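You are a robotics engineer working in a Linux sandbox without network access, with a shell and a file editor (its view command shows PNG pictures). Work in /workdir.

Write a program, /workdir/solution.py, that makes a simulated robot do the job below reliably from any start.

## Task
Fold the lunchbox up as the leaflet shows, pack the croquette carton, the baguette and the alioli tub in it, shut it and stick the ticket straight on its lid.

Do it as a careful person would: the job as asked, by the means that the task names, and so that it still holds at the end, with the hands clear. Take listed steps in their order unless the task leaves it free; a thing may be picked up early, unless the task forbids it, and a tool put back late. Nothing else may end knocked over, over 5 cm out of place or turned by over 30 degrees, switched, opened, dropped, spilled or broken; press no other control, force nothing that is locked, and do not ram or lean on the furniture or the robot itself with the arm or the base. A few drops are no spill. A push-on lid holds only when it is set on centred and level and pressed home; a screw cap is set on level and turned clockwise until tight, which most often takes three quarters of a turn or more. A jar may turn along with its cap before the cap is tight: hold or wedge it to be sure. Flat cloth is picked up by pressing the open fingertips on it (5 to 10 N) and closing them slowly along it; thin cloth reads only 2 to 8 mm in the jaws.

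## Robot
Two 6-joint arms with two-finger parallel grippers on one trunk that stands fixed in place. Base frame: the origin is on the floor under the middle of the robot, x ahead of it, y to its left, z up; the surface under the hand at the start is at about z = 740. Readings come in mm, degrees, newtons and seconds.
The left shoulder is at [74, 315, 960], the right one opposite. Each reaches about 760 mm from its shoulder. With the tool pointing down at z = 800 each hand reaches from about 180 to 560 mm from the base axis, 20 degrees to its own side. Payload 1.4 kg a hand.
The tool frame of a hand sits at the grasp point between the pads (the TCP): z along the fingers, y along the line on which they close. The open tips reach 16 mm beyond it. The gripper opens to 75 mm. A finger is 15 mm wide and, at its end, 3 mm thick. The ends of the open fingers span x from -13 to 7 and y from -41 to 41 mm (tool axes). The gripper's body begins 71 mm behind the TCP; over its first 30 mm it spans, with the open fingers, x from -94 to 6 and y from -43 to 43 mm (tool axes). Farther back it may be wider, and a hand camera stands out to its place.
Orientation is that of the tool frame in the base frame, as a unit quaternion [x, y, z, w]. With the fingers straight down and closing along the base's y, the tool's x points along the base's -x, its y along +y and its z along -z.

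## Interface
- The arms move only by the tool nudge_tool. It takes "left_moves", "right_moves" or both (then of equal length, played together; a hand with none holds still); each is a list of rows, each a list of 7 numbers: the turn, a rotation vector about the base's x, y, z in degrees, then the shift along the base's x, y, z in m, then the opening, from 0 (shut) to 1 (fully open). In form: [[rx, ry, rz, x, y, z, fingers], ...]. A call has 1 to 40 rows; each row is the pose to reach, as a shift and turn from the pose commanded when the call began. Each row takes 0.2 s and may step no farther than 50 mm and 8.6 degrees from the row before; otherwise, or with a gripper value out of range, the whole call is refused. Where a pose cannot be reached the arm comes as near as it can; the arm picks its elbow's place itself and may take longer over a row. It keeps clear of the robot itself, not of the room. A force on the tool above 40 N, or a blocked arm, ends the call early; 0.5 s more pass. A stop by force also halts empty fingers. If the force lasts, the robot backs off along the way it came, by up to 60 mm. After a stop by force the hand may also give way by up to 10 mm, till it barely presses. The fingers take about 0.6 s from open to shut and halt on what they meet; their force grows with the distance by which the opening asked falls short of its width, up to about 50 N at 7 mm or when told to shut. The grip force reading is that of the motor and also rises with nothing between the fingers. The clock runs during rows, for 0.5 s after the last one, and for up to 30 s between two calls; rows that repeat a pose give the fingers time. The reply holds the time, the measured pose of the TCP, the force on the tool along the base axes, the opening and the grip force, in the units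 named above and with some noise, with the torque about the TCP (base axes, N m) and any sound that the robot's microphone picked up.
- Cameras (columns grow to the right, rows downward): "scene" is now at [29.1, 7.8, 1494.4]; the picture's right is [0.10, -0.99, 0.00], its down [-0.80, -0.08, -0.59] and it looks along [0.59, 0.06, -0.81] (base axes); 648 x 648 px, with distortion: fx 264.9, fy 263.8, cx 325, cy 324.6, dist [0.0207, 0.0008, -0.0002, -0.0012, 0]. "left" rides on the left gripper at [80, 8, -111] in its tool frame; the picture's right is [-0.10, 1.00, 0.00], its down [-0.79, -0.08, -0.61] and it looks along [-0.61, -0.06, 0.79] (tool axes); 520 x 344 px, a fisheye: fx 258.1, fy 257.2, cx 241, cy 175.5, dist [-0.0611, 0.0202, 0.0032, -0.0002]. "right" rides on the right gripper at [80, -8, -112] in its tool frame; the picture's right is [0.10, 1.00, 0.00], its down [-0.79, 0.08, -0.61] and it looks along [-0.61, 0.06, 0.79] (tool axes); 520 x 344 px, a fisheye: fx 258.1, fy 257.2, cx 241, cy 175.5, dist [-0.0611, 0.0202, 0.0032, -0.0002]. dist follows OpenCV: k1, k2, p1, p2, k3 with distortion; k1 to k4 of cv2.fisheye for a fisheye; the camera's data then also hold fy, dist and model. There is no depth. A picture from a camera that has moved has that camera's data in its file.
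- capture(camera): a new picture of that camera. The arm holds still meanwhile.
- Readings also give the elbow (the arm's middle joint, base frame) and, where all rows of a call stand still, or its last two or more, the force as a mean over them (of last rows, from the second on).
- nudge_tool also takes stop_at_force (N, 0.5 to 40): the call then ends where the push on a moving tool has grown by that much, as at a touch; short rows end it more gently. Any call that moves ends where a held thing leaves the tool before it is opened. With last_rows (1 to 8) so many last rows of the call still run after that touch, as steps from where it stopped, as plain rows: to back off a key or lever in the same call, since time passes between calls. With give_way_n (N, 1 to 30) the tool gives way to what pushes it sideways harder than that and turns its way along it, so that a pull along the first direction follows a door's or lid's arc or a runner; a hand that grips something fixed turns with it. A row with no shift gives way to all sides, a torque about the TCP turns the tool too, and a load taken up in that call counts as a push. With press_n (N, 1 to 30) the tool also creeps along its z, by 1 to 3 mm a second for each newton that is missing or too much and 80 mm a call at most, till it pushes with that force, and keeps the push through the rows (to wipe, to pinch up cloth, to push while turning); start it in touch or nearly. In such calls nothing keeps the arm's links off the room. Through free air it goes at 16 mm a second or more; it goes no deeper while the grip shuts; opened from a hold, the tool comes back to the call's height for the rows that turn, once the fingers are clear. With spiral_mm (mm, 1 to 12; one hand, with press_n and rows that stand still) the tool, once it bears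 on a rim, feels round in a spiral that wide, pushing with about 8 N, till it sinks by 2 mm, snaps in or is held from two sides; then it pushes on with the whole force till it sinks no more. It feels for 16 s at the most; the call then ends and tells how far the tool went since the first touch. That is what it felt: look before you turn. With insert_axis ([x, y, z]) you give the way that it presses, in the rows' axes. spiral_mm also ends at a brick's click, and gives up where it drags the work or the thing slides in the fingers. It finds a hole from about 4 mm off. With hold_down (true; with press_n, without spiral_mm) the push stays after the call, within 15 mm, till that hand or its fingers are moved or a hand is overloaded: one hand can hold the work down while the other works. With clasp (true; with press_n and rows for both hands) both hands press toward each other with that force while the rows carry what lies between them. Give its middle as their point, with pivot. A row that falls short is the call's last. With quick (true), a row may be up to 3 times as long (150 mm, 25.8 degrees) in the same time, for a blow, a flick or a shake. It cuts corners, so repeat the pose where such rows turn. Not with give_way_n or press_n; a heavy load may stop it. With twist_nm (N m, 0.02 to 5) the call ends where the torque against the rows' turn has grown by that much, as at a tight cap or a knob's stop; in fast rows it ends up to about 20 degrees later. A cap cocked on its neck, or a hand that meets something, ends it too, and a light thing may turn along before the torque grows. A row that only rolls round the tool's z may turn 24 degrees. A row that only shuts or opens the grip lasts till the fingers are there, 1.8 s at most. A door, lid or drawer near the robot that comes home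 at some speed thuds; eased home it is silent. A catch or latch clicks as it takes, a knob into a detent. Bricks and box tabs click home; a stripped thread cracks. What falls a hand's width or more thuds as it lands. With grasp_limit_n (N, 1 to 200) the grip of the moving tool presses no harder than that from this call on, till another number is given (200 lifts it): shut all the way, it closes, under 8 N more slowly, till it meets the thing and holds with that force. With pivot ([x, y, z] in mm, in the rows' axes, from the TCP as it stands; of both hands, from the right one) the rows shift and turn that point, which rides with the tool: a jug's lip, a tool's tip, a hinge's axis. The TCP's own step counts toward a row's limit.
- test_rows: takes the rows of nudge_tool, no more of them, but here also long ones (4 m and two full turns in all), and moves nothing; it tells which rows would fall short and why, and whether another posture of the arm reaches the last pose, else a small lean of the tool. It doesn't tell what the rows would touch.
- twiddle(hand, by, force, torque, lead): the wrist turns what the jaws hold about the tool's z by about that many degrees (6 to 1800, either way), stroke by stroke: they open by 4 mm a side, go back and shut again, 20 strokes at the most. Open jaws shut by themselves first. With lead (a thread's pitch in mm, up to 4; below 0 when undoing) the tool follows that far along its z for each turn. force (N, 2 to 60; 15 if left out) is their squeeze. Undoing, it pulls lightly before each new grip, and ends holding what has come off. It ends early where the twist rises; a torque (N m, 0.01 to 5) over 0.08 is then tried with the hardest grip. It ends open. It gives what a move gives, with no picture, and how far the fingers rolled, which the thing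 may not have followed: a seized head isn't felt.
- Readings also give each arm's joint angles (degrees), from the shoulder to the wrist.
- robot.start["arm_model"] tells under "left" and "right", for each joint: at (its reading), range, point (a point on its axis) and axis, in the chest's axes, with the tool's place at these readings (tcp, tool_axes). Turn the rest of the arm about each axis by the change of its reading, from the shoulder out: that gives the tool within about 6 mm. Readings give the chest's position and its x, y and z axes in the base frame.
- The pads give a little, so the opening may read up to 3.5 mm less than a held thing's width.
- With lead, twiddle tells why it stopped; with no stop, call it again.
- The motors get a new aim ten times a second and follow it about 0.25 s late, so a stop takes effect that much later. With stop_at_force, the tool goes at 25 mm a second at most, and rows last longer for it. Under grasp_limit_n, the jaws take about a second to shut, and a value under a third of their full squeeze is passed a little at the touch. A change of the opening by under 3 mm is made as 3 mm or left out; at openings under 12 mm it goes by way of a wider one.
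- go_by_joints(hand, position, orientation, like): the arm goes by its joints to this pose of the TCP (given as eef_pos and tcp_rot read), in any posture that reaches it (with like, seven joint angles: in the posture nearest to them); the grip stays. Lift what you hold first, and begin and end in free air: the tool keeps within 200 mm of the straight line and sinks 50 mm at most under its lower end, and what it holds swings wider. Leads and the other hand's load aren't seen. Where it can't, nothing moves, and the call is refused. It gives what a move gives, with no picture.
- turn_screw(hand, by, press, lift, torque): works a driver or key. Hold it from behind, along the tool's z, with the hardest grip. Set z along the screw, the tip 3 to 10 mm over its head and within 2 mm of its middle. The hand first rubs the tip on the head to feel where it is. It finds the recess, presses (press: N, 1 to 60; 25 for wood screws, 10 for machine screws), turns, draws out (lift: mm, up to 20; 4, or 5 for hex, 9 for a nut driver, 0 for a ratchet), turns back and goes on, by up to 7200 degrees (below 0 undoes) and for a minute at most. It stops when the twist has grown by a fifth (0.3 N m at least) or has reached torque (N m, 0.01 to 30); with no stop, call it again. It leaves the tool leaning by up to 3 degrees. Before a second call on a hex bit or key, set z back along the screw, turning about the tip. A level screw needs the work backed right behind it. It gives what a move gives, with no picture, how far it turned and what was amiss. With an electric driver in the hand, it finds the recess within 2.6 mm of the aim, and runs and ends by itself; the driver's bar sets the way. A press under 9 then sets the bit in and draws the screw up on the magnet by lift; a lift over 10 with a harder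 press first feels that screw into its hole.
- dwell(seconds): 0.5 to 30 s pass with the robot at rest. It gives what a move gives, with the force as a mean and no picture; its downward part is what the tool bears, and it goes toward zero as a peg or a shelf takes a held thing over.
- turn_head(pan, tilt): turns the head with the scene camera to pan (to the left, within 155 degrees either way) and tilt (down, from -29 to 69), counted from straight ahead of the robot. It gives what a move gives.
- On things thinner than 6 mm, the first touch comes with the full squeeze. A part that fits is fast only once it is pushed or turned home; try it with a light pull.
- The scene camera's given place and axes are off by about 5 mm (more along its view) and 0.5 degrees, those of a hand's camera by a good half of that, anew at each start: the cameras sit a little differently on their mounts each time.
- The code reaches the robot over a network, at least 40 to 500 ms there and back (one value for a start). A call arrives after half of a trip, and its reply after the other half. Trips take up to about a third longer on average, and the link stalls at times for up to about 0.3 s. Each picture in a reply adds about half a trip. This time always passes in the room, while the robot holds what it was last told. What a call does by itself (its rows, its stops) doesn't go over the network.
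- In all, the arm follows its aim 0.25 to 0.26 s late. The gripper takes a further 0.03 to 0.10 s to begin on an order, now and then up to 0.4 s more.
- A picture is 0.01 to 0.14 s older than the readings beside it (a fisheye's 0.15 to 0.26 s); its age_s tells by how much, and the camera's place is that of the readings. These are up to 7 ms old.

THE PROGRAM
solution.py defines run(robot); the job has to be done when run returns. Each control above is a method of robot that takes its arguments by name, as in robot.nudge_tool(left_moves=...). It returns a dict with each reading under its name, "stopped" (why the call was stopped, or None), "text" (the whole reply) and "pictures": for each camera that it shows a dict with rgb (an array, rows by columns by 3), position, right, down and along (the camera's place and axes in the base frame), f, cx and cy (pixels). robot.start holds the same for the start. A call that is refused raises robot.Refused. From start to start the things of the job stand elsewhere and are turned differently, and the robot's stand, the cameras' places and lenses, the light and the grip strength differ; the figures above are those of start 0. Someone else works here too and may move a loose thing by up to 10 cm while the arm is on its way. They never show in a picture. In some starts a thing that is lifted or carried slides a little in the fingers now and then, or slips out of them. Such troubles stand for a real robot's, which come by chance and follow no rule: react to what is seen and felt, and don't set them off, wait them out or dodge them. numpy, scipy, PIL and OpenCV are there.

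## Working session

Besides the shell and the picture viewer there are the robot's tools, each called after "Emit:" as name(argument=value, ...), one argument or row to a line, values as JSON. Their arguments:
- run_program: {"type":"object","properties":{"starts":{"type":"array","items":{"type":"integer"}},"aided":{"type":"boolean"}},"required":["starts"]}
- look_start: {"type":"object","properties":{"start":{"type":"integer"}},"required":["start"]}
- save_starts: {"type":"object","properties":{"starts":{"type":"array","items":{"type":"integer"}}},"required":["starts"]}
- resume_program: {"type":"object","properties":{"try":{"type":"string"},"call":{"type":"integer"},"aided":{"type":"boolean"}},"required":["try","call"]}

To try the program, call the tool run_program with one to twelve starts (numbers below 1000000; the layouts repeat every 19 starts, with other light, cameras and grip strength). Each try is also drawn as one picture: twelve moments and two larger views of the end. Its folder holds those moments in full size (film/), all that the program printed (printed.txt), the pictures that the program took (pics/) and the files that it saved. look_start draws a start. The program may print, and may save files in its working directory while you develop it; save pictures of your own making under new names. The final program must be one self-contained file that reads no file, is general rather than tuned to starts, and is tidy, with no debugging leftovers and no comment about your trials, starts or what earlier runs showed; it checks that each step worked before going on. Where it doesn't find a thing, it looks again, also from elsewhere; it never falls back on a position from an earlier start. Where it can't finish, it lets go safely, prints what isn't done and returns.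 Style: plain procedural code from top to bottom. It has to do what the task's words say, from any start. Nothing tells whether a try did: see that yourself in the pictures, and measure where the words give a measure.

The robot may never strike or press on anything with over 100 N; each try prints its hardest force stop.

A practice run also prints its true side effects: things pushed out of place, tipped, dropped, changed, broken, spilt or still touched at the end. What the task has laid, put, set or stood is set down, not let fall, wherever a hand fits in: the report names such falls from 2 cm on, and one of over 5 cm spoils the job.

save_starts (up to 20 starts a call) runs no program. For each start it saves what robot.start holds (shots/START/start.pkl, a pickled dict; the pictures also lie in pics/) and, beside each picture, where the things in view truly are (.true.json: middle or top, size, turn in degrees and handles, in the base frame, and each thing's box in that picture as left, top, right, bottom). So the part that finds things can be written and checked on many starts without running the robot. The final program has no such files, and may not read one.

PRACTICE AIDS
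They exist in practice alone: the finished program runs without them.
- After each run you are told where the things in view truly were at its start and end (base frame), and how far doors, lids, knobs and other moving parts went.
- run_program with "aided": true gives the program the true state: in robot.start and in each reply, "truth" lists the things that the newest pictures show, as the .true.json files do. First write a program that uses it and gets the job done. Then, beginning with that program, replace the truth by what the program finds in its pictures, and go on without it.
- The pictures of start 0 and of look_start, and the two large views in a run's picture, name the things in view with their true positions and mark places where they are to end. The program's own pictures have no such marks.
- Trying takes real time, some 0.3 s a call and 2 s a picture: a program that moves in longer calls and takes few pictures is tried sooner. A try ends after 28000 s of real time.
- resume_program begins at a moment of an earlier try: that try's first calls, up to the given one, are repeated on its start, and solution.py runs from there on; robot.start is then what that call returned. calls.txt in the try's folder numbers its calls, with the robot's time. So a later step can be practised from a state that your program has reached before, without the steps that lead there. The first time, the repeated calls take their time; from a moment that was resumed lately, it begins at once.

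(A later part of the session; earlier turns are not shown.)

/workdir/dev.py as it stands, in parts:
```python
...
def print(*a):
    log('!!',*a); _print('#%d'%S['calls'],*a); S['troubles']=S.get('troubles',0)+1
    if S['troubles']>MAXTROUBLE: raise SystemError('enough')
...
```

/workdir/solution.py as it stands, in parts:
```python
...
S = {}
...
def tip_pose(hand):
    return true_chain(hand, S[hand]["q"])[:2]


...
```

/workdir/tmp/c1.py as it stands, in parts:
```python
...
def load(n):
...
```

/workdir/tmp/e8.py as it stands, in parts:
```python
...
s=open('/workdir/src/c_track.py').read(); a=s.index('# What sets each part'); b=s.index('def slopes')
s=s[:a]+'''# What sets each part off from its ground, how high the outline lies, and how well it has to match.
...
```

```bash
cd /workdir && python3 tmp/lg.py '106_start133' 14 100 | tail -n +41; python3 tmp/lg.py '106_start134' 14 100 | tail -n +51; ls runs/106_start133; grep -n -i "fall\|slip" runs/106_start133/*.txt | head
```

```text
nearing #634 l [-5,1,11]e[0,0,0] r0F[-3,3,2] g 54.9 | [0,1,0]
gripped #638 l [-4,1,11]e[1,-1,0] r0F[2,0,0] g 33.9 4.7 | [0,1,0]
lifted #639 l [-15,202,110]e[0,2,0] r1F[3,-2,0] g 33.9 |
above #643 l [102,258,110]e[0,0,0] r0F[-1,0,-1] g 33.9 |
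down #649 l [100,258,9]e[-2,0,1] r0F[-1,0,0] g 33.9 |
left #651 l [94,258,133]e[7,0,3] r2F[0,-1,-1] g 39.8 |
things e53 #653 s1.62 s1.09 s1.09 bag[500,258,2] err[2,3,0] z11 t143 cro[350,499,0] err[0,-1,0] z16 t0 ali[503,501,0] err[-1,-2,0] z22 t0
spot e54 #656 l1.66 bag[500,257,2] err[2,2,0] z11 t143
spot e55 #659 l1.66 bag[500,256,2] err[2,1,-1] z11 t143
nearing #659 l [93,254,40]e[-2,0,-2] r1F[1,0,1] g 74.8 |
spot e56 #666 l1.66 bag[501,255,1] err[3,0,-1] z11 t143
nearing #666 l [98,254,24]e[0,0,-1] r0F[-5,0,1] g 74.8 |
spot e57 #669 l1.65 bag[501,255,1] err[3,0,-1] z11 t143
nearing #669 l [103,254,6]e[0,1,-1] r0F[-4,1,1] g 74.8 |
gripped #675 l [102,253,6]e[-1,0,-1] r0F[-1,1,0] g 35.0 6.2 |
lifted #676 l [102,252,63]e[3,-1,1] r1F[0,0,-2] g 35.0 |
look e58 #682 [396,4,-1] q0.86 | ERR [0,-1,0]
above #687 l [13,-19,56]e[0,-1,1] r0F[-1,1,0] g 35.0 | [0,1,0]
down #691 l [34,-20,16]e[2,-2,2] r1F[-2,0,0] g 35.0 | [0,1,0]
left #693 l [18,-9,137]e[8,-6,7] r2F[-1,-1,-1] g 40.9 | [0,1,0]
look e59 #698 [396,4,-1] q0.91 | ERR [0,-1,0]
match #699 s bag 1.38 [431,-12,88]
spot e64 #706 l1.65 bag[357,501,3] err[2,4,0] z11 t143
nearing #706 l [31,512,25]e[1,0,0] r0F[1,1,1] g 75.0 | [5,-3,4]
spot e65 #709 l1.65 bag[359,499,2] err[4,2,-1] z11 t143
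nearing #709 l [33,510,6]e[-1,-2,-1] r0F[-3,-1,1] g 75.0 | [5,-3,4]
gripped #716 l [33,511,7]e[-1,-1,0] r0F[0,0,0] g 34.8 7.8 | [5,-3,4]
lifted #717 l [32,515,63]e[3,3,1] r1F[-1,-1,-2] g 34.8 | [5,-3,4]
look e66 #723 [427,-9,14] moved [4,-1,4] q0.91 | ERR [0,2,0] LI87 LT93 RI87 RT93 lid.
above #728 l [12,-16,52]e[0,2,-3] r1F[-2,3,0] g 34.8 | [0,-2,0]
down #732 l [32,-17,14]e[0,1,0] r0F[-1,2,1] g 34.8 | [0,-2,0]
left #734 l [16,-8,137]e[5,-6,7] r2F[-1,1,-1] g 40.8 | [0,-2,0]
look e67 #739 [428,-10,14] moved [0,-1,0] q0.95 | ERR [0,1,0]
match #740 s bag 1.23 [463,-14,104]
calls.txt
ckpt_0.pkl
ckpt_1.pkl
ckpt_10.pkl
ckpt_11.pkl
ckpt_12.pkl
ckpt_13.pkl
ckpt_14.pkl
ckpt_15.pkl
ckpt_16.pkl
ckpt_17.pkl
ckpt_18.pkl
ckpt_19.pkl
ckpt_2.pkl
ckpt_20.pkl
ckpt_21.pkl
ckpt_3.pkl
ckpt_4.pkl
ckpt_5.pkl
ckpt_6.pkl
ckpt_7.pkl
ckpt_8.pkl
ckpt_9.pkl
data.pkl
film
film.png
log.txt
pics
printed.txt
solution.py
runs/106_start133/log.txt:180:!! pack the baguette: something slipped out of the fingers
runs/106_start133/printed.txt:1:#601 pack the baguette: something slipped out of the fingers
```

```bash
cd /workdir && grep -h "left the tool" runs/*/log.txt | wc -l; for f in runs/09[4-9]_*/log.txt runs/10[06]_*/log.txt; do awk -v f=$f '/^=====/{s=$2} /left the tool/{print f, s, $0; print "    prev:", p} {p=substr($0,1,70)}' $f; done | cut -c1-140
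```

```text
195
runs/094_start20/log.txt 7     >> #272 stopped in row 3 (left hand): the held thing left the tool; the commanded pose is now the measured on
    prev:   tipped    #271 t434 l [-82  82  20] e [-0.8 -0.6 -4.3] r1 F [-3 -1 1
runs/094_start20/log.txt 12     >> #506 stopped in row 4 (right hand): the held thing left the tool; the commanded pose is now the measured 
    prev:   roll 158  #505 t798 r [ 19 -92  17] e [-0.5 -0.8 -1.7] r1 F [1 2 3] 
runs/094_start20/log.txt 12     >> #508 stopped in row 5 (right hand): the held thing left the tool; the commanded pose is now the measured 
    prev:     >> #508 heard: click, click
runs/094_start21/log.txt 7     >> #228 stopped in row 3 (left hand): the held thing left the tool; the commanded pose is now the measured on
    prev:   tipped    #227 t391 l [-80  84  20] e [ 2.4  0.1 -3.3] r1 F [-3  1 2
runs/094_start21/log.txt 12     >> #455 stopped in row 4 (right hand): the held thing left the tool; the commanded pose is now the measured 
    prev:   roll 158  #454 t764 r [ 20 -94  17] e [-0.3 -2.6 -1.3] r1 F [2 2 2] 
runs/094_start21/log.txt 12     >> #457 stopped in row 5 (right hand): the held thing left the tool; the commanded pose is now the measured 
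    prev:     >> #455 stopped in row 4 (right hand): the held thing left the too
runs/094_start21/log.txt 13     >> #518 stopped in row 4 (left hand): the held thing left the tool; the commanded pose is now the measured o
    prev:   roll 158  #517 t863 l [22 93 17] e [ 1.9  1.6 -1. ] r1 F [ 2 -1  3] 
runs/094_start22/log.txt 7     >> #194 stopped in row 3 (left hand): the held thing left the tool; the commanded pose is now the measured on
    prev:   tipped    #193 t269 l [-81  83  20] e [-0.3 -0.9 -3.2] r1 F [-3  0 2
runs/094_start22/log.txt 13     >> #468 stopped in row 4 (left hand): the held thing left the tool; the commanded pose is now the measured o
    prev:   roll 158  #467 t625 l [20 92 18] e [ 0.3 -0.1 -0.5] r1 F [ 1 -1  3] 
runs/094_start22/log.txt 13     >> #470 stopped in row 6 (left hand): the held thing left the tool; the commanded pose is now the measured o
    prev:     >> #470 heard: click, click
runs/094_start23/log.txt 12     >> #414 stopped in row 5 (right hand): the held thing left the tool; the commanded pose is now the measured 
    prev:   roll 158  #413 t547 r [ 23 -93  20] e [ 3.  -1.2  1.5] r1 F [1 2 3] 
runs/094_start23/log.txt 12     >> #416 stopped in row 4 (right hand): the held thing left the tool; the commanded pose is now the measured 
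    prev:     >> #414 stopped in row 5 (right hand): the held thing left the too
runs/094_start23/log.txt 13     >> #476 stopped in row 6 (left hand): the held thing left the tool; the commanded pose is now the measured o
    prev:   roll 158  #475 t622 l [19 90 18] e [-0.7 -1.3 -0.7] r1 F [1 0 4] g 3
runs/094_start23/log.txt 13     >> #478 stopped in row 3 (left hand): the held thing left the tool; the commanded pose is now the measured o
    prev:     >> #478 heard: click, click
runs/094_start23/log.txt 16     >> #675 stopped in row 7 (left hand): the held thing left the tool; the commanded pose is now the measured o
    prev:      in box bag[ 32. -19.] y1 z18 t0 cro[-18. -31.] y0 z19 t0
runs/094_start24/log.txt 12     >> #428 stopped in row 8 (right hand): the held thing left the tool; the commanded pose is now the measured 
    prev:   roll 158  #427 t561 r [ 20 -92  16] e [-0.3 -0.4 -2.3] r1 F [0 1 3] 
runs/094_start24/log.txt 13     >> #492 stopped in row 6 (left hand): the held thing left the tool; the commanded pose is now the measured o
    prev:   roll 158  #491 t643 l [23 94 18] e [ 2.6  1.9 -0.6] r1 F [ 0 -1  3] 
runs/094_start26/log.txt 12     >> #435 stopped in row 8 (right hand): the held thing left the tool; the commanded pose is now the measured 
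    prev:   roll 158  #434 t644 r [ 22 -92  18] e [ 2.1 -0.4 -0. ] r1 F [0 1 3] 
runs/094_start26/log.txt 13     >> #495 stopped in row 8 (left hand): the held thing left the tool; the commanded pose is now the measured o
    prev:     >> #495 heard: click, click
runs/096_start30/log.txt 13     >> #582 stopped in row 6 (left hand): the held thing left the tool; the commanded pose is now the measured o
    prev:   roll 158  #581 t884 l [22 91 20] e [ 2.5 -0.4  1.5] r1 F [1 0 4] g 3
runs/096_start30/log.txt 13     >> #584 stopped in row 3 (left hand): the held thing left the tool; the commanded pose is now the measured o
    prev:     >> #582 stopped in row 6 (left hand): the held thing left the tool
runs/096_start32/log.txt 12     >> #514 stopped in row 4 (right hand): the held thing left the tool; the commanded pose is now the measured 
    prev:   roll 158  #513 t680 r [ 19 -92  16] e [-0.6 -0.8 -1.8] r1 F [0 1 3] 
runs/096_start32/log.txt 12     >> #516 stopped in row 5 (right hand): the held thing left the tool; the commanded pose is now the measured 
    prev:     >> #514 stopped in row 4 (right hand): the held thing left the too
runs/096_start33/log.txt 3     >> #88 stopped in row 6 (left hand): the held thing left the tool; the commanded pose is now the measured one
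    prev:   gripped   #87 t154 l [157 261   8] e [1.  0.6 0.6] r0 F [0 0 0] g 37
runs/098_start100/log.txt 15     >> #640 stopped in row 6 (left hand): the held thing left the tool; the commanded pose is now the measured 
    prev:   gripped   #639 t933 l [ 40 269  21] e [-0.6 -1.3 -0.9] r0 F [2 0 0] 
runs/098_start100/log.txt 15     >> #642 stopped in row 1 (left hand): the held thing left the tool; the commanded pose is now the measured 
    prev: !! pack the croquette carton: something slipped out of the fingers
runs/098_start101/log.txt 12     >> #460 stopped in row 4 (right hand): the held thing left the tool; the commanded pose is now the measured
    prev:   roll 158  #459 t614 r [ 21 -94  18] e [ 1.3 -2.3 -0.3] r0 F [0 1 3] 
runs/098_start101/log.txt 12     >> #462 stopped in row 3 (right hand): the held thing left the tool; the commanded pose is now the measured
    prev:     >> #460 stopped in row 4 (right hand): the held thing left the too
runs/098_start101/log.txt 13     >> #524 stopped in row 4 (left hand): the held thing left the tool; the commanded pose is now the measured 
    prev:   roll 158  #523 t693 l [22 92 19] e [1.9 0.4 0.9] r1 F [ 1 -1  2] g 3
runs/098_start101/log.txt 13     >> #526 stopped in row 5 (left hand): the held thing left the tool; the commanded pose is now the measured 
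    prev:     >> #524 stopped in row 4 (left hand): the held thing left the tool
runs/098_start102/log.txt 7     >> #224 stopped in row 3 (left hand): the held thing left the tool; the commanded pose is now the measured o
    prev:   tipped    #223 t319 l [-81  83  20] e [-0.5 -1.  -2.8] r1 F [-4  0 2
runs/098_start102/log.txt 13     >> #508 stopped in row 8 (left hand): the held thing left the tool; the commanded pose is now the measured 
    prev:   roll 158  #507 t705 l [22 89 23] e [ 2.4 -2.3  5. ] r1 F [ 2 -2  0] 
runs/098_start102/log.txt 15     >> #627 stopped in row 7 (left hand): the held thing left the tool; the commanded pose is now the measured 
    prev:      in box bag[ 34. -17.] y2 z18 t0
runs/098_start103/log.txt 12     >> #437 stopped in row 8 (right hand): the held thing left the tool; the commanded pose is now the measured
    prev:   roll 158  #436 t594 r [ 22 -94  17] e [ 1.9 -2.2 -1. ] r0 F [0 2 3] 
runs/098_start103/log.txt 13     >> #498 stopped in row 6 (left hand): the held thing left the tool; the commanded pose is now the measured 
    prev:   roll 158  #497 t670 l [24 91 21] e [ 3.7 -0.7  2.3] r1 F [ 1 -1  4] 
runs/098_start103/log.txt 13     >> #500 stopped in row 3 (left hand): the held thing left the tool; the commanded pose is now the measured 
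    prev:     >> #498 stopped in row 6 (left hand): the held thing left the tool
runs/098_start103/log.txt 19     >> #926 stopped in row 2 (right hand): the held thing left the tool; the commanded pose is now the measured
    prev:   lid 64    #925 t1169 r [-28  -4  91] e [3.1 0.6 0.1] r0 F [1 1 2] g 
runs/098_start104/log.txt 7     >> #178 stopped in row 3 (left hand): the held thing left the tool; the commanded pose is now the measured o
    prev:   tipped    #177 t329 l [-81  83  19] e [-1.7 -1.4 -3.7] r0 F [-5  0 1
runs/098_start104/log.txt 13     >> #460 stopped in row 8 (left hand): the held thing left the tool; the commanded pose is now the measured 
    prev:   roll 158  #459 t812 l [19 90 18] e [-1.2 -1.2 -0.3] r1 F [ 0 -1  3] 
runs/098_start106/log.txt 12     >> #484 stopped in row 8 (right hand): the held thing left the tool; the commanded pose is now the measured
    prev:   roll 158  #483 t694 r [ 21 -89  20] e [0.8 2.9 1.6] r1 F [1 1 2] g 3
runs/098_start106/log.txt 13     >> #538 stopped in row 6 (left hand): the held thing left the tool; the commanded pose is now the measured 
    prev:   roll 158  #537 t768 l [23 90 23] e [ 2.6 -2.1  4.3] r1 F [ 2 -1  1] 
runs/098_start107/log.txt 13     >> #592 stopped in row 4 (left hand): the held thing left the tool; the commanded pose is now the measured 
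    prev:   roll 158  #591 t810 l [21 94 17] e [ 0.9  2.8 -1.4] r1 F [ 0 -1  3] 
runs/098_start107/log.txt 13     >> #594 stopped in row 5 (left hand): the held thing left the tool; the commanded pose is now the measured 
    prev:     >> #592 stopped in row 4 (left hand): the held thing left the tool
runs/098_start108/log.txt 12     >> #510 stopped in row 4 (right hand): the held thing left the tool; the commanded pose is now the measured
    prev:   roll 158  #509 t773 r [ 20 -93  17] e [-0.1 -1.2 -0.9] r1 F [1 1 3] 
runs/098_start108/log.txt 12     >> #512 stopped in row 5 (right hand): the held thing left the tool; the commanded pose is now the measured
    prev:     >> #510 stopped in row 4 (right hand): the held thing left the too
runs/098_start108/log.txt 13     >> #574 stopped in row 6 (left hand): the held thing left the tool; the commanded pose is now the measured 
    prev:   roll 158  #573 t862 l [24 93 19] e [3.7 1.  1.2] r1 F [ 0 -1  3] g 3
runs/098_start108/log.txt 13     >> #576 stopped in row 3 (left hand): the held thing left the tool; the commanded pose is now the measured 
    prev:     >> #574 stopped in row 6 (left hand): the held thing left the tool
runs/098_start108/log.txt 14     >> #630 stopped in row 6 (left hand): the held thing left the tool; the commanded pose is now the measured 
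    prev:   gripped   #629 t936 l [-11 425   8] e [0.6 0.6 0.4] r0 F [1 0 0] g 3
runs/098_start109/log.txt 12     >> #396 stopped in row 4 (right hand): the held thing left the tool; the commanded pose is now the measured
    prev:   roll 158  #395 t556 r [ 21 -94  16] e [ 1.3 -2.5 -2.2] r1 F [2 3 2] 
runs/098_start109/log.txt 12     >> #398 stopped in row 5 (right hand): the held thing left the tool; the commanded pose is now the measured
    prev:     >> #398 heard: click, click
runs/098_start110/log.txt 12     >> #445 stopped in row 8 (right hand): the held thing left the tool; the commanded pose is now the measured
    prev:   roll 158  #444 t772 r [ 20 -93  17] e [-0.5 -1.1 -1.7] r1 F [0 2 3] 
runs/098_start110/log.txt 13     >> #505 stopped in row 5 (left hand): the held thing left the tool; the commanded pose is now the measured 
    prev:   roll 158  #504 t865 l [21 91 19] e [ 0.6 -0.9  1. ] r1 F [1 0 4] g 3
runs/100_start112/log.txt 7     >> #304 stopped in row 3 (left hand): the held thing left the tool; the commanded pose is now the measured o
    prev:   tipped    #303 t485 l [-68  80   3] e [ 0.  -1.7 -4.8] r0 F [-2  1 1
runs/100_start113/log.txt 12     >> #471 stopped in row 8 (right hand): the held thing left the tool; the commanded pose is now the measured
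    prev:   roll 158  #470 t664 r [ 19 -94  16] e [-0.6 -2.5 -1.8] r1 F [1 2 2] 
runs/100_start113/log.txt 13     >> #521 stopped in row 5 (left hand): the held thing left the tool; the commanded pose is now the measured 
    prev:   roll 158  #520 t731 l [20 90 21] e [-0.1 -2.   3.1] r1 F [ 2 -2  2] 
runs/100_start113/log.txt 13     >> #523 stopped in row 5 (left hand): the held thing left the tool; the commanded pose is now the measured 
    prev:     >> #521 stopped in row 5 (left hand): the held thing left the tool
runs/100_start114/log.txt 12     >> #424 stopped in row 8 (right hand): the held thing left the tool; the commanded pose is now the measured
    prev:     >> #424 heard: click, click
runs/100_start114/log.txt 14     >> #577 stopped in row 8 (left hand): the held thing left the tool; the commanded pose is now the measured 
    prev:   look e48 #576 [395.3   7.8  -2.2] moved [-0.7 -0.1  0. ] q0.89 LI=87
runs/100_start115/log.txt 7     >> #266 stopped in row 3 (left hand): the held thing left the tool; the commanded pose is now the measured o
    prev:   tipped    #265 t403 l [-81  84  20] e [-1.1 -0.2 -2.8] r1 F [-3  0 2
runs/100_start115/log.txt 14     >> #581 stopped in row 8 (left hand): the held thing left the tool; the commanded pose is now the measured 
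    prev:   lifted    #579 t873 l [-50 508  64] e [4.7 2.3 1.2] r1 F [-1 -1 -2] 
runs/100_start116/log.txt 7     >> #216 stopped in row 3 (left hand): the held thing left the tool; the commanded pose is now the measured o
    prev:   tipped    #215 t392 l [-81  82  20] e [ 0.2 -0.6 -3.9] r1 F [-2 -1 1
runs/100_start116/log.txt 12     >> #421 stopped in row 8 (right hand): the held thing left the tool; the commanded pose is now the measured
    prev:   roll 158  #420 t756 r [ 20 -93  18] e [-0.1 -0.9 -0.6] r1 F [1 1 2] 
runs/100_start116/log.txt 13     >> #468 stopped in row 8 (left hand): the held thing left the tool; the commanded pose is now the measured 
    prev:     >> #468 heard: click, click
runs/100_start117/log.txt 7     >> #180 stopped in row 3 (left hand): the held thing left the tool; the commanded pose is now the measured o
    prev:   tipped    #179 t247 l [-81  82  20] e [ 0.3 -0.7 -3.4] r1 F [-4  1 2
runs/100_start117/log.txt 12     >> #399 stopped in row 6 (right hand): the held thing left the tool; the commanded pose is now the measured
    prev:   roll 158  #398 t537 r [ 20 -89  18] e [ 0.4  2.9 -0. ] r1 F [1 1 4] 
runs/100_start117/log.txt 13     >> #453 stopped in row 6 (left hand): the held thing left the tool; the commanded pose is now the measured 
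    prev:   roll 158  #452 t610 l [18 90 17] e [-1.7 -1.2 -1.3] r1 F [ 0 -2  3] 
runs/100_start117/log.txt 19     >> #752 stopped in row 2 (right hand): the held thing left the tool; the commanded pose is now the measured
    prev:   lid 64    #751 t962 r [-31  -6  88] e [ 0.4 -1.2 -2.7] r1 F [-1  1  
runs/100_start118/log.txt 12     >> #404 stopped in row 8 (right hand): the held thing left the tool; the commanded pose is now the measured
    prev:     >> #404 heard: click, click
runs/100_start118/log.txt 13     >> #455 stopped in row 4 (left hand): the held thing left the tool; the commanded pose is now the measured 
    prev:   roll 158  #454 t675 l [20 90 18] e [-0.  -1.7 -0.2] r1 F [ 2 -1  4] 
runs/100_start118/log.txt 19     >> #794 stopped in row 2 (right hand): the held thing left the tool; the commanded pose is now the measured
    prev:   lid 64    #793 t1122 r [-30  -5  88] e [ 1.  -0.1 -2.7] r1 F [1 1 1]
runs/100_start119/log.txt 12     >> #375 stopped in row 6 (right hand): the held thing left the tool; the commanded pose is now the measured
    prev:   roll 158  #374 t642 r [ 19 -93  17] e [-0.9 -1.2 -1.5] r1 F [1 1 3] 
runs/100_start119/log.txt 15     >> #612 stopped in row 6 (left hand): the held thing left the tool; the commanded pose is now the measured 
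    prev:   gripped   #611 t1005 l [ 42 267  22] e [-0.9 -0.2 -0.2] r0 F [-1  0 
runs/100_start119/log.txt 16     >> #705 stopped in row 6 (left hand): the held thing left the tool; the commanded pose is now the measured 
    prev:   gripped   #704 t1136 l [ 77 389  30] e [-1.6 -1.5 -0.9] r0 F [-1 -1 
runs/100_start120/log.txt 7     >> #246 stopped in row 3 (left hand): the held thing left the tool; the commanded pose is now the measured o
    prev:   tipped    #245 t342 l [-81  83  20] e [ 0.8 -0.8 -3.4] r1 F [-4  0 1
runs/100_start120/log.txt 12     >> #467 stopped in row 8 (right hand): the held thing left the tool; the commanded pose is now the measured
    prev:     >> #467 heard: click, click
runs/100_start121/log.txt 12     >> #432 stopped in row 6 (right hand): the held thing left the tool; the commanded pose is now the measured
    prev:     >> #432 heard: click, click
runs/100_start122/log.txt 13     >> #490 stopped in row 4 (left hand): the held thing left the tool; the commanded pose is now the measured 
    prev:   roll 158  #489 t770 l [18 91 17] e [-2.1 -0.8 -1.3] r1 F [1 0 3] g 3
runs/100_start122/log.txt 13     >> #492 stopped in row 5 (left hand): the held thing left the tool; the commanded pose is now the measured 
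    prev:     >> #492 heard: click, click
runs/100_start123/log.txt 12     >> #445 stopped in row 6 (right hand): the held thing left the tool; the commanded pose is now the measured
    prev:   roll 158  #444 t592 r [ 21 -92  18] e [ 1.2 -0.6 -0.3] r1 F [1 2 4] 
runs/100_start123/log.txt 12     >> #447 stopped in row 3 (right hand): the held thing left the tool; the commanded pose is now the measured
    prev:     >> #445 stopped in row 6 (right hand): the held thing left the too
runs/100_start123/log.txt 13     >> #497 stopped in row 4 (left hand): the held thing left the tool; the commanded pose is now the measured 
    prev:   roll 158  #496 t657 l [19 91 18] e [-0.9 -0.7  0. ] r1 F [ 1 -1  3] 
runs/100_start123/log.txt 13     >> #499 stopped in row 5 (left hand): the held thing left the tool; the commanded pose is now the measured 
    prev:     >> #499 heard: click, click
runs/106_start124/log.txt 12     >> #400 stopped in row 8 (right hand): the held thing left the tool; the commanded pose is now the measured
    prev:     >> #400 heard: click, click
runs/106_start124/log.txt 13     >> #451 stopped in row 7 (left hand): the held thing left the tool; the commanded pose is now the measured 
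    prev:   roll 158  #450 t652 l [20 90 18] e [-0.2 -1.6 -0.3] r1 F [ 1 -2  4] 
runs/106_start124/log.txt 14     >> #500 stopped in row 6 (left hand): the held thing left the tool; the commanded pose is now the measured 
    prev:   gripped   #499 t714 l [127 284   8] e [-0.4 -1.1  0.7] r0 F [-2  0  
runs/106_start124/log.txt 15     >> #603 stopped in row 6 (left hand): the held thing left the tool; the commanded pose is now the measured 
    prev:   gripped   #602 t836 l [ 44 454  21] e [-0.3 -0.7 -0.9] r0 F [0 0 0] 
runs/106_start125/log.txt 12     >> #572 stopped in row 4 (right hand): the held thing left the tool; the commanded pose is now the measured
    prev:   roll 158  #571 t779 r [ 18 -91  15] e [-2.1  1.  -2.9] r1 F [0 0 3] 
runs/106_start125/log.txt 12     >> #574 stopped in row 5 (right hand): the held thing left the tool; the commanded pose is now the measured
    prev:     >> #574 heard: click, click
runs/106_start125/log.txt 13     >> #624 stopped in row 8 (left hand): the held thing left the tool; the commanded pose is now the measured 
    prev:     >> #624 heard: click, click
runs/106_start125/log.txt 19     >> #961 stopped in row 2 (right hand): the held thing left the tool; the commanded pose is now the measured
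    prev:   lid 64    #960 t1254 r [-31  -6  88] e [ 0.2 -0.7 -3. ] r1 F [0 0 1]
runs/106_start127/log.txt 12     >> #462 stopped in row 6 (right hand): the held thing left the tool; the commanded pose is now the measured
    prev:   roll 158  #461 t629 r [ 20 -91  17] e [ 0.2  0.9 -0.9] r1 F [1 0 3] 
runs/106_start127/log.txt 13     >> #511 stopped in row 8 (left hand): the held thing left the tool; the commanded pose is now the measured 
    prev:   roll 158  #510 t692 l [24 93 20] e [3.8 1.6 2.1] r1 F [ 1 -2  3] g 3
runs/106_start128/log.txt 13     >> #480 stopped in row 8 (left hand): the held thing left the tool; the commanded pose is now the measured 
    prev:     >> #480 heard: click, click
runs/106_start129/log.txt 7     >> #367 stopped in row 3 (left hand): the held thing left the tool; the commanded pose is now the measured o
    prev:   tipped    #366 t543 l [-82  83  20] e [ 0.  -0.4 -3.8] r1 F [-2  1 1
runs/106_start129/log.txt 13     >> #648 stopped in row 8 (left hand): the held thing left the tool; the commanded pose is now the measured 
    prev:     >> #648 heard: click, click
runs/106_start130/log.txt 7     >> #238 stopped in row 3 (left hand): the held thing left the tool; the commanded pose is now the measured o
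    prev:   tipped    #237 t355 l [-80  83  18] e [ 2.  -0.1 -6.3] r1 F [-4  0 1
runs/106_start130/log.txt 12     >> #462 stopped in row 8 (right hand): the held thing left the tool; the commanded pose is now the measured
    prev:   roll 158  #461 t683 r [ 20 -93  17] e [-0.4 -1.2 -1.6] r1 F [2 1 4] 
runs/106_start130/log.txt 13     >> #512 stopped in row 6 (left hand): the held thing left the tool; the commanded pose is now the measured 
    prev:     >> #512 heard: click, click
runs/106_start130/log.txt 14     >> #556 stopped in row 5 (left hand): the held thing left the tool; the commanded pose is now the measured 
    prev:   gripped   #555 t810 l [-47 481   7] e [-0.1  0.1 -0.2] r0 F [0 0 1] 
runs/106_start130/log.txt 19     >> #846 stopped in row 2 (right hand): the held thing left the tool; the commanded pose is now the measured
    prev:   lid 64    #845 t1181 r [-30  -4  89] e [ 1.6  0.7 -2. ] r1 F [0 2 1]
runs/106_start131/log.txt 12     >> #512 stopped in row 4 (right hand): the held thing left the tool; the commanded pose is now the measured
    prev:   roll 158  #511 t731 r [ 19 -92  16] e [-1.   0.1 -1.9] r1 F [2 2 3] 
runs/106_start131/log.txt 12     >> #514 stopped in row 5 (right hand): the held thing left the tool; the commanded pose is now the measured
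    prev:     >> #512 stopped in row 4 (right hand): the held thing left the too
runs/106_start131/log.txt 13     >> #564 stopped in row 8 (left hand): the held thing left the tool; the commanded pose is now the measured 
    prev:   roll 158  #563 t802 l [19 91 17] e [-1.3 -1.  -1.5] r1 F [ 2 -1  3] 
runs/106_start132/log.txt 13     >> #537 stopped in row 8 (left hand): the held thing left the tool; the commanded pose is now the measured 
    prev:   roll 158  #536 t707 l [19 90 19] e [-1.  -2.   1.1] r1 F [ 2 -2  1] 
runs/106_start133/log.txt 13     >> #495 stopped in row 6 (left hand): the held thing left the tool; the commanded pose is now the measured 
    prev:     >> #495 heard: click, click
runs/106_start133/log.txt 14     >> #600 stopped in row 12 (left hand): the held thing left the tool; the commanded pose is now the measured
    prev:   look e49 #599 [395.9   3.5  -0.8] moved [-0.4 -0.2 -0. ] q0.86 LI=87
runs/106_start134/log.txt 13     >> #530 stopped in row 6 (left hand): the held thing left the tool; the commanded pose is now the measured 
    prev:   roll 158  #529 t891 l [21 92 17] e [ 0.9  0.3 -0.8] r1 F [ 1 -2  3] 
runs/106_start134/log.txt 14     >> #579 stopped in row 10 (left hand): the held thing left the tool; the commanded pose is now the measured
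    prev:   look e48 #578 [400.7  -1.7   0.5] moved [-0.6  0.2 -0.1] q0.89 LI=87
runs/106_start135/log.txt 12     >> #459 stopped in row 6 (right hand): the held thing left the tool; the commanded pose is now the measured
    prev:   roll 158  #458 t603 r [ 22 -94  19] e [ 2.4 -2.   0.4] r1 F [1 2 3] 
runs/106_start135/log.txt 12     >> #461 stopped in row 3 (right hand): the held thing left the tool; the commanded pose is now the measured
    prev:     >> #459 stopped in row 6 (right hand): the held thing left the too
runs/106_start135/log.txt 13     >> #511 stopped in row 8 (left hand): the held thing left the tool; the commanded pose is now the measured 
    prev:   roll 158  #510 t667 l [17 93 15] e [-2.7  1.4 -3.1] r1 F [ 0 -1  4] 
runs/106_start135/log.txt 16     >> #771 stopped in row 6 (left hand): the held thing left the tool; the commanded pose is now the measured 
    prev:   gripped   #770 t959 l [108 261  32] e [ 1.5 -0.3  0.8] r0 F [-1  0  
```

```bash
cd /workdir && cat dev.py | head -120; python3 -c "
import pickle
D=pickle.load(open('runs/106_start133/data.pkl','rb'))
print(D.keys())
for k in D:
    print(k,type(D[k]),len(D[k]) if hasattr(D[k],'__len__') else '')
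"; sed -n 592,602p runs/106_start133/calls.txt | cut -c1-150
```

```text
# ================================================================ DEV
import pickle, base64, time, traceback, copy
np.set_printoptions(precision=1, suppress=True, linewidth=220)
A=np.array
SHORT={'right front ear':'right front ear','left front ear':'left front ear','right back ear':'right back ear','left back ear':'left back ear','front wall':'front','back wall':'back','right outer wall':'right outer','left outer wall':'left outer','right wall top':'right top','left wall top':'left top','right inner wall':'right inner','left inner wall':'left inner','lid':'lid','tuck flap':'tuck','right lid wing':'right wing','left lid wing':'left wing'}
PIV={'lunchbox front wall':(-61.5,0),'lunchbox back wall':(61.5,0),'lunchbox left outer wall':(0,103.2),'lunchbox right outer wall':(0,-103.2)}
D=dict(views=[],events=[]); LOG=[]
def log(*a):
    LOG.append(' '.join(map(str,a)))
def brief(a): return ' '.join(f"{''.join(w[0] for w in k.split()).upper() if ' ' in k else k}={v:.0f}" for k,v in sorted(a.items()) if abs(v)>1.5 and not (abs(v-90)<2.5 and ('ear' in k or S['folds'].get('left inner',0)>80 and k not in('lid','tuck') and 'wing' not in k)))
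def true_box(T):
    if 'lunchbox' not in T: return None
    b=T['lunchbox']; yaw=wrapped(b['yaw']+90,180)
    k=cos(b['tilt']); P=A([(0,0)]+[PIV[n] for n in PIV if n in T],float); P[:,0]=61.5+(P[:,0]-61.5)*k
    Q=A([b['centre'][:2]]+[T[n]['pivot'][:2] for n in PIV if n in T],float)
    p,q=P-P.mean(0),Q-Q.mean(0); z=((p[:,0]-1j*p[:,1])*(q[:,0]+1j*q[:,1])).sum()+3000*np.exp(1j*np.radians(yaw))
    yaw=np.degrees(np.angle(z)); return np.r_[Q.mean(0)-turned(yaw)[:2,:2]@P.mean(0),yaw]
def gauged(x):
    a,b=S.get('gauge',(np.zeros(3),np.zeros(3)))
    return np.r_[b[:2]+turned(b[2]-a[2])[:2,:2]@(x[:2]-a[:2]),x[2]+b[2]-a[2]]
def true_state(T):
    f={SHORT[t['name'][9:]]:t['now'] for t in T.values() if 'now' in t}; x=true_box(T); things={}; more={}
    if x is not None: f['base']=float(T['lunchbox']['tilt']); x=gauged(x)
    for n in SIZES:
        if n in T: things[n]=gauged(vec(*T[n]['centre'][:2],T[n]['yaw']+90*(n=='ticket'))); more[n]=(T[n]['centre'][2]-740,T[n]['tilt'])
    return dict(box=x,folds=f,things=things,more=more)
def probe(tag,*args):
    out=['  %-9s #%d t%.0f'%(tag,S['calls'],S['last']['time'])]
    for h in args:
        if isinstance(h,str) and h in HANDS:
            p,R=tip_pose(h); g,Rg=goal_pose(h); B=turned(S['box'][2])
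            out+=[h[0],in_box(p).round().astype(int),'e',(p-g)@B,'r%.0f'%norm(rotvec(R@Rg.T)),'F',(A(S['last'][h+'_contact_force'])@B).round().astype(int),'g',gap_of(h)]
        else: out.append(h)
    if tag=='share': S['share']=args[0]; return
    if tag=='match' and S.get('inside'): S.setdefault('scores',[]).append(args[0]+args[2]); return
    if S['last'].get('truth') and 'gauge' in S and tag!='match':
        if tag.endswith('!'):
            e=dict(kind='probe',args=(tag,),before=state(),first=len(D['views']),step=S.get('step')); [snap(c) for c in ('scene',)+HANDS]; e.update(last=len(D['views']),truth=true_state(S['T']),after=e['before']); D['events'].append(e)
        t=true_state({**{t['name']:t for t in S['last']['truth']},**S['T']}); out+=['|','' if t['box'] is None else t['box']-S['box'],brief(t['folds'])]
    log(*out)
class Counting:
    def __init__(s,r): s.r=r; s.start=r.start; s.Refused=r.Refused
    def __getattr__(s,n):
        f=getattr(s.r,n)
        def g(**k):
            S['calls']+=1; r=f(**k)
            if n=='capture': S['T'].update({t['name']:t for t in r.get('truth') or []})
            else:
                S['T']={}
                for l in r['text'].split('\n'):
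                    if l.startswith(('heard','stopped')) or 'out of reach' in l: log('    >> #%d'%S['calls'],l.replace(', approached as far as the arm can','')[:110],*([r[h+'_contact_force'] for h in HANDS] if 'limit' in l else []))
            return r
        return g
_snap=snap
def snap(camera):
    v=_snap(camera)
    pic={k:v[k] for k in ('position','right','down','along','f','fy','cx','cy','dist','model')}; pic['rgb']=cv2.imencode('.png',v['rgb'],[cv2.IMWRITE_PNG_COMPRESSION,1])[1]
    D['views'].append(dict(camera=camera,pic=pic,q={h:S[h]['q'] for h in HANDS},gaps={h:gap_of(h) for h in HANDS},call=S['calls']))
    return v
def state(): return copy.deepcopy({k:v for k,v in S.items() if k not in('robot','last','T','table')})
def recorded(kind,real,cheat):
    def f(*args,**kw):
        if S.get('inside'): return real(*args,**kw)
        e=dict(kind=kind,args=args,before=state(),first=len(D['views']),step=S.get('step')); D['events'].append(e); S['inside']=1; t0=time.process_time(); r=None
        try:
            if kind in CHEAT or real is None:
                take(S['robot'].dwell(seconds=0.5))
                for c in ('scene',)+HANDS: snap(c)
                return cheat(true_state(S['T']),*args)
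            r=real(*args,**kw); return r
        finally:
            S['inside']=0; t=true_state(S['T']); e.update(last=len(D['views']),truth=t,after=state())
            if kind in('look','survey'):
                log(' ',kind,'e%d #%d'%(len(D['events'])-1,S['calls']),S['box'],'moved',S['box']-e['before']['box'],'q%.2f'%S.get('share',0),brief(S['folds']),*(['| ERR',S['box']-t['box'],' '.join('%s%+.0f'%(k,fold(k)-v) for k,v in t['folds'].items() if abs(fold(k)-v)>3)] if kind not in CHEAT and t['box'] is not None else []),'%.1fs'%(time.process_time()-t0))
            else:
                log(' ',kind,'e%d #%d'%(len(D['events'])-1,S['calls']),*S.pop('scores',[]),'' if r is None else A(r),*['%s%s'%(n[:3],p.round().astype(int))+('' if n not in t['things'] else ' err%s z%.0f t%.0f'%(np.r_[(p-t['things'][n])[:2],wrapped(p[2]-t['things'][n][2],180)*(n!='alioli tub')],*t['more'][n])) for n,p in S['things'].items() if n in args])
            if kind=='look' and S['packed']: log('     in box',*['%s%s y%.0f z%.0f t%.0f'%(n[:3],in_box(above(p,0))[:2].round(),wrapped(p[2]-S['box'][2]-90*(n!='ticket'),180),*t['more'][n]) for n,p in t['things'].items() if norm(in_box(above(p,0)))<130])
    return f
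def cheat_look(t,*a):
    if t['box'] is not None: S['box']=t['box']
    S['folds'].update(t['folds'])
def cheat_things(t,*a):
    S['things'].update(t['things']); p=S['things']['ticket']; S['things']['feeder']=p+43*vec(cos(p[2]),sin(p[2]),0)
look=recorded('look',globals().get('look'),cheat_look); survey=recorded('survey',globals().get('survey'),cheat_look)
find_things=recorded('things',find_things,cheat_things); spot=recorded('spot',spot,cheat_things)
ticket_in_hand=recorded('inhand',ticket_in_hand,None)
_scene=calibrate_scene
def calibrate_scene():
    _scene(); t=true_box(S['T'])
    if t is not None: S['gauge']=(t,S['box'])
    log('  scene',S['box'],t,S['scene']['calibration'])
STEPS[0]=(STEPS[0][0],calibrate_scene,*STEPS[0][2:])
_setup=setup
def setup(robot):
    if STATE: S.update(pickle.loads(base64.b64decode(STATE))); S.update(robot=Counting(robot),last=robot.start,T={}); [S[h].setdefault('load',None) for h in HANDS]; S.setdefault('doubted',np.zeros(3)); S.setdefault('fallen',None); S.setdefault('toppled',False); S.setdefault('seen',(S['box'],dict(S['folds'])))
    else:
        _setup(Counting(robot)); S.update(calls=0,T={},key=str(A(S['left']['at']).round(1).tolist())+str(round(robot.start['pictures']['left']['f'],1)))
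        for h,c in zip(HANDS,CALS.get(S['key'],())): S[h].update(calibration=A(c),calibrated=True)
_perform=perform; _print=print
def print(*a):
    log('!!',*a); _print('#%d'%S['calls'],*a); S['troubles']=S.get('troubles',0)+1
    if S['troubles']>MAXTROUBLE: raise SystemError('enough')
def perform(*step):
    i=[s[0] for s in STEPS].index(step[0])
    if i<FIRST: return True
    S['step']=i; S['troubles']=0; pickle.dump(state(),open('ckpt_%d.pkl'%i,'wb'))
    if i>LAST: raise SystemError('last step')
    log('=====',i,step[0],'#%d'%S['calls'],'t%.0f'%S['last']['time']); return _perform(*step)
_run=run
def run(robot):
    try: _run(robot)
    except SystemError as e: _print('END',e,S['step'])
    except Exception: log(traceback.format_exc()); _print(traceback.format_exc()[-400:])
    finally:
        open('log.txt','w').write('\n'.join(LOG)+'\n'); pickle.dump(D,open('data.pkl','wb'))
dict_keys(['views', 'events'])
views <class 'list'> 207
events <class 'list'> 85
592 922.5 s nudge_tool
593 924.5 s nudge_tool
594 925.5 s nudge_tool
595 928.0 s nudge_tool
596 929.2 s dwell
597 929.5 s capture
598 930.0 s capture
599 930.5 s capture
600 934.3 s nudge_tool
601 936.1 s dwell
602 937.3 s nudge_tool
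```

```bash
cd /workdir && cat > tmp/t40.py <<'E'
import pickle,glob,sys,numpy as np
sys.path.insert(0,'.')
import solution as s
np.set_printoptions(precision=1,suppress=True,linewidth=200)
for f in sorted(glob.glob('runs/10[06]_*/data.pkl')+glob.glob('runs/098_*/data.pkl')):
    D=pickle.load(open(f,'rb'))
    for e in D['events']:
        if e['kind']=='look' and e['before']['left']['load']=='baguette':
            s.S.clear(); s.S.update(e['after'])
            p,R=s.tip_pose('left'); t=e['truth']
            if 'baguette' in t['things']:
                b=t['things']['baguette']; z,tilt=t['more']['baguette']
                print(f.split('/')[1],'rel',(np.r_[b[:2],z+740]-p),'tilt %.0f'%tilt,'gap',D['views'][e['first']]['gaps']['left'],'swing',s.S['left']['swing'])
E
OMP_NUM_THREADS=1 python3 tmp/t40.py
```

```text
098_start100 rel [ 0.6  5.7 10.2] tilt 0 gap 37.4 swing 12
098_start101 rel [ 0.3  6.8 10.5] tilt 1 gap 37.5 swing 12
098_start102 rel [0.9 5.5 7.3] tilt 0 gap 37.1 swing 12
098_start103 rel [-0.6  5.4  6.8] tilt 28 gap 37.0 swing 12
098_start104 rel [1.  5.6 9.8] tilt 1 gap 38.1 swing 12
098_start106 rel [1.5 6.1 7.3] tilt 3 gap 37.1 swing 12
098_start107 rel [ 0.7  4.3 10.5] tilt 0 gap 37.2 swing 12
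098_start108 rel [1.8 7.7 9.1] tilt 0 gap 37.2 swing 12
098_start109 rel [-0.7  2.1  8.5] tilt 0 gap 37.1 swing 12
098_start110 rel [1.9 4.9 8.9] tilt 0 gap 37.3 swing 12
098_start111 rel [0.5 2.6 7.2] tilt 0 gap 36.7 swing 12
100_start112 rel [1.1 6.  9.7] tilt 0 gap 37.2 swing 12
100_start113 rel [ 0.2  3.1 10. ] tilt 0 gap 37.5 swing 12
100_start114 rel [-1.9  4.6  5.7] tilt 24 gap 37.3 swing 12
100_start115 rel [-0.6  6.1  8.7] tilt 0 gap 37.1 swing 12
100_start116 rel [0.7 4.5 7.8] tilt 0 gap 37.4 swing 12
100_start117 rel [0.3 6.6 9.5] tilt 1 gap 37.2 swing 12
100_start118 rel [-0.8  5.   7.8] tilt 0 gap 37.2 swing 12
100_start119 rel [0.4 8.2 8.6] tilt 0 gap 37.0 swing 12
100_start120 rel [ 1.2  5.4 10.7] tilt 0 gap 37.2 swing 12
100_start121 rel [0.  4.1 8.7] tilt 0 gap 36.7 swing 12
100_start122 rel [1.3 4.2 7.2] tilt 0 gap 36.8 swing 12
100_start123 rel [-0.4  4.1 10.1] tilt 0 gap 38.1 swing 12
106_start124 rel [-0.8  4.7  9.7] tilt 5 gap 37.1 swing 12.0
106_start125 rel [1.1 4.6 8.7] tilt 1 gap 37.3 swing 12.0
106_start127 rel [2.7 5.8 8.6] tilt 1 gap 37.2 swing 12.0
106_start128 rel [-1.2  5.1  8.9] tilt 0 gap 37.2 swing 12.0
106_start129 rel [1.9 4.4 8.9] tilt 1 gap 37.2 swing 12.0
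106_start130 rel [0.2 3.3 6.9] tilt 0 gap 36.6 swing 12.0
106_start131 rel [1.  6.  9.8] tilt 0 gap 37.1 swing 12.0
106_start132 rel [0.5 2.8 9.2] tilt 1 gap 37.5 swing 12.0
106_start133 rel [-0.6  3.6  8.6] tilt 0 gap 37.5 swing 12.0
106_start133 rel [-4.   5.2  5.3] tilt 143 gap 35.0 swing 12.0
106_start134 rel [-0.7  2.7  8.1] tilt 1 gap 38.1 swing 12.0
106_start134 rel [-4.2  4.1  3.9] tilt 142 gap 34.8 swing 12.0
106_start135 rel [0.7 3.4 9. ] tilt 0 gap 37.1 swing 12.0
```

```bash
cd /workdir && for a in 098_start102:15 094_start23:16 100_start115:14 100_start114:14; do python3 tmp/lg.py ${a%:*} ${a#*:} 200 | grep -B4 -A5 "left the tool" | cut -c1-170 | grep -v "^guess"; echo; done; ls runs | grep -E "^0(8[5-9]|9[0-3])"
```

```text
gripped #619 l [237,208,31]e[6,0,9] r1F[4,0,4] g 51.3 8.8 | [-1,1,0]
lifted #620 l [220,214,75]e[0,2,-3] r0F[7,-1,-1] g 51.3 | [-1,1,0]
look e49 #626 [399,2,1] q0.88 | ERR [1,0,0] RI87 RT93
in box bag[34,-17] y2 z18 t0
>> #627 stopped in row 7 (left hand): the held thing left the tool; the commanded pose is now the measured one
!! pack the croquette carton: something slipped out of the fingers
survey e50 #645 [399,2,0] q0.96 | ERR [1,0,0]
things e51 #647 s1.08 s1.08 cro[364,217,-82] err[0,0,0] z16 t180 ali[484,491,0] err[-1,-2,0] z22 t0
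spot e52 #651 l0.58 s0.91 cro[364,217,-82] err[0,0,0] z16 t180

gripped #667 l [107,263,31]e[0,1,1] r0F[2,0,0] g 54.0 7.3 | [-2,1,0]
lifted #668 l [104,263,85]e[2,0,-1] r0F[-1,0,-2] g 54.0 | [-2,1,0]
look e58 #674 [402,-4,0] q0.86 | ERR [2,-1,0] RI87 RT93
in box bag[32,-19] y1 z18 t0 cro[-18,-31] y0 z19 t0
>> #675 stopped in row 7 (left hand): the held thing left the tool; the commanded pose is now the measured one
!! pack the alioli tub: something slipped out of the fingers
survey e59 #693 [402,-4,0] moved [0,-1,0] q0.93 | ERR [2,-1,0]
things e60 #710 s0.83 s0.83 l0.68 s0.63 l0.49 s0.70 l0.29 s0.82 l0.47 s0.82 l0.77 ali[505,260,0] err[-22,214,0] z24 t76
!! pack the alioli tub: the alioli tub was not found

spot e46 #573 l1.67 bag[355,503,1] err[1,-2,-2] z15 t0
nearing #573 l [-51,507,7]e[-1,1,0] r0F[-2,-1,1] g 74.9 | [0,1,0]
gripped #578 l [-49,507,7]e[0,0,0] r0F[-1,0,0] g 37.4 6.0 | [0,1,0]
lifted #579 l [-50,508,64]e[5,2,1] r1F[-1,-1,-2] g 37.4 | [0,1,0]
>> #581 stopped in row 8 (left hand): the held thing left the tool; the commanded pose is now the measured one
!! pack the baguette: something slipped out of the fingers
survey e47 #599 [399,-4,-1] q0.91 | ERR [0,-1,0] right top+3 LT93 RI87 RT93
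things e48 #601 s1.62 s1.10 s1.09 bag[372,428,-14] err[0,-2,1] z15 t0 cro[638,247,86] err[0,0,0] z16 t0 ali[500,439,0] err[0,-1,0] z22 t0
spot e49 #604 l1.71 bag[373,428,-15] err[1,-2,0] z15 t0

nearing #562 l [0,358,8]e[0,0,1] r0F[1,0,2] g 74.9 | [-1,0,0]
gripped #569 l [1,359,9]e[1,1,1] r0F[-1,0,1] g 37.3 4.7 | [-1,0,0]
lifted #570 l [2,366,64]e[3,3,2] r1F[0,0,-2] g 37.3 | [-1,0,0]
look e48 #576 [395,8,-2] moved [-1,0,0] q0.89 | ERR [0,0,0] LI87 LT93 RI87 RT93
>> #577 stopped in row 8 (left hand): the held thing left the tool; the commanded pose is now the measured one
!! pack the baguette: something slipped out of the fingers
survey e49 #595 [396,8,-2] q0.94 | ERR [0,0,0]
things e50 #597 s1.27 s1.08 s1.08 bag[440,36,73] err[2,0,-3] z24 t56 cro[347,498,0] err[0,-2,0] z16 t0 ali[494,500,0] err[-1,-1,0] z22 t0
!! pack the baguette: the baguette fell into the box, and the fingers do not fit beside it

085_start2
086_start10
086_start11
086_start12
086_start2
086_start8
086_start9
088_start39
088_start40
088_start42
088_start43
088_start44
088_start52
088_start53
088_start54
088_start55
088_start56
089_start38
089_start39
089_start43
089_start44
089_start53
089_start55
089_start58
089_start62
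090_start62
091_start43
092_start38
093_start55
```

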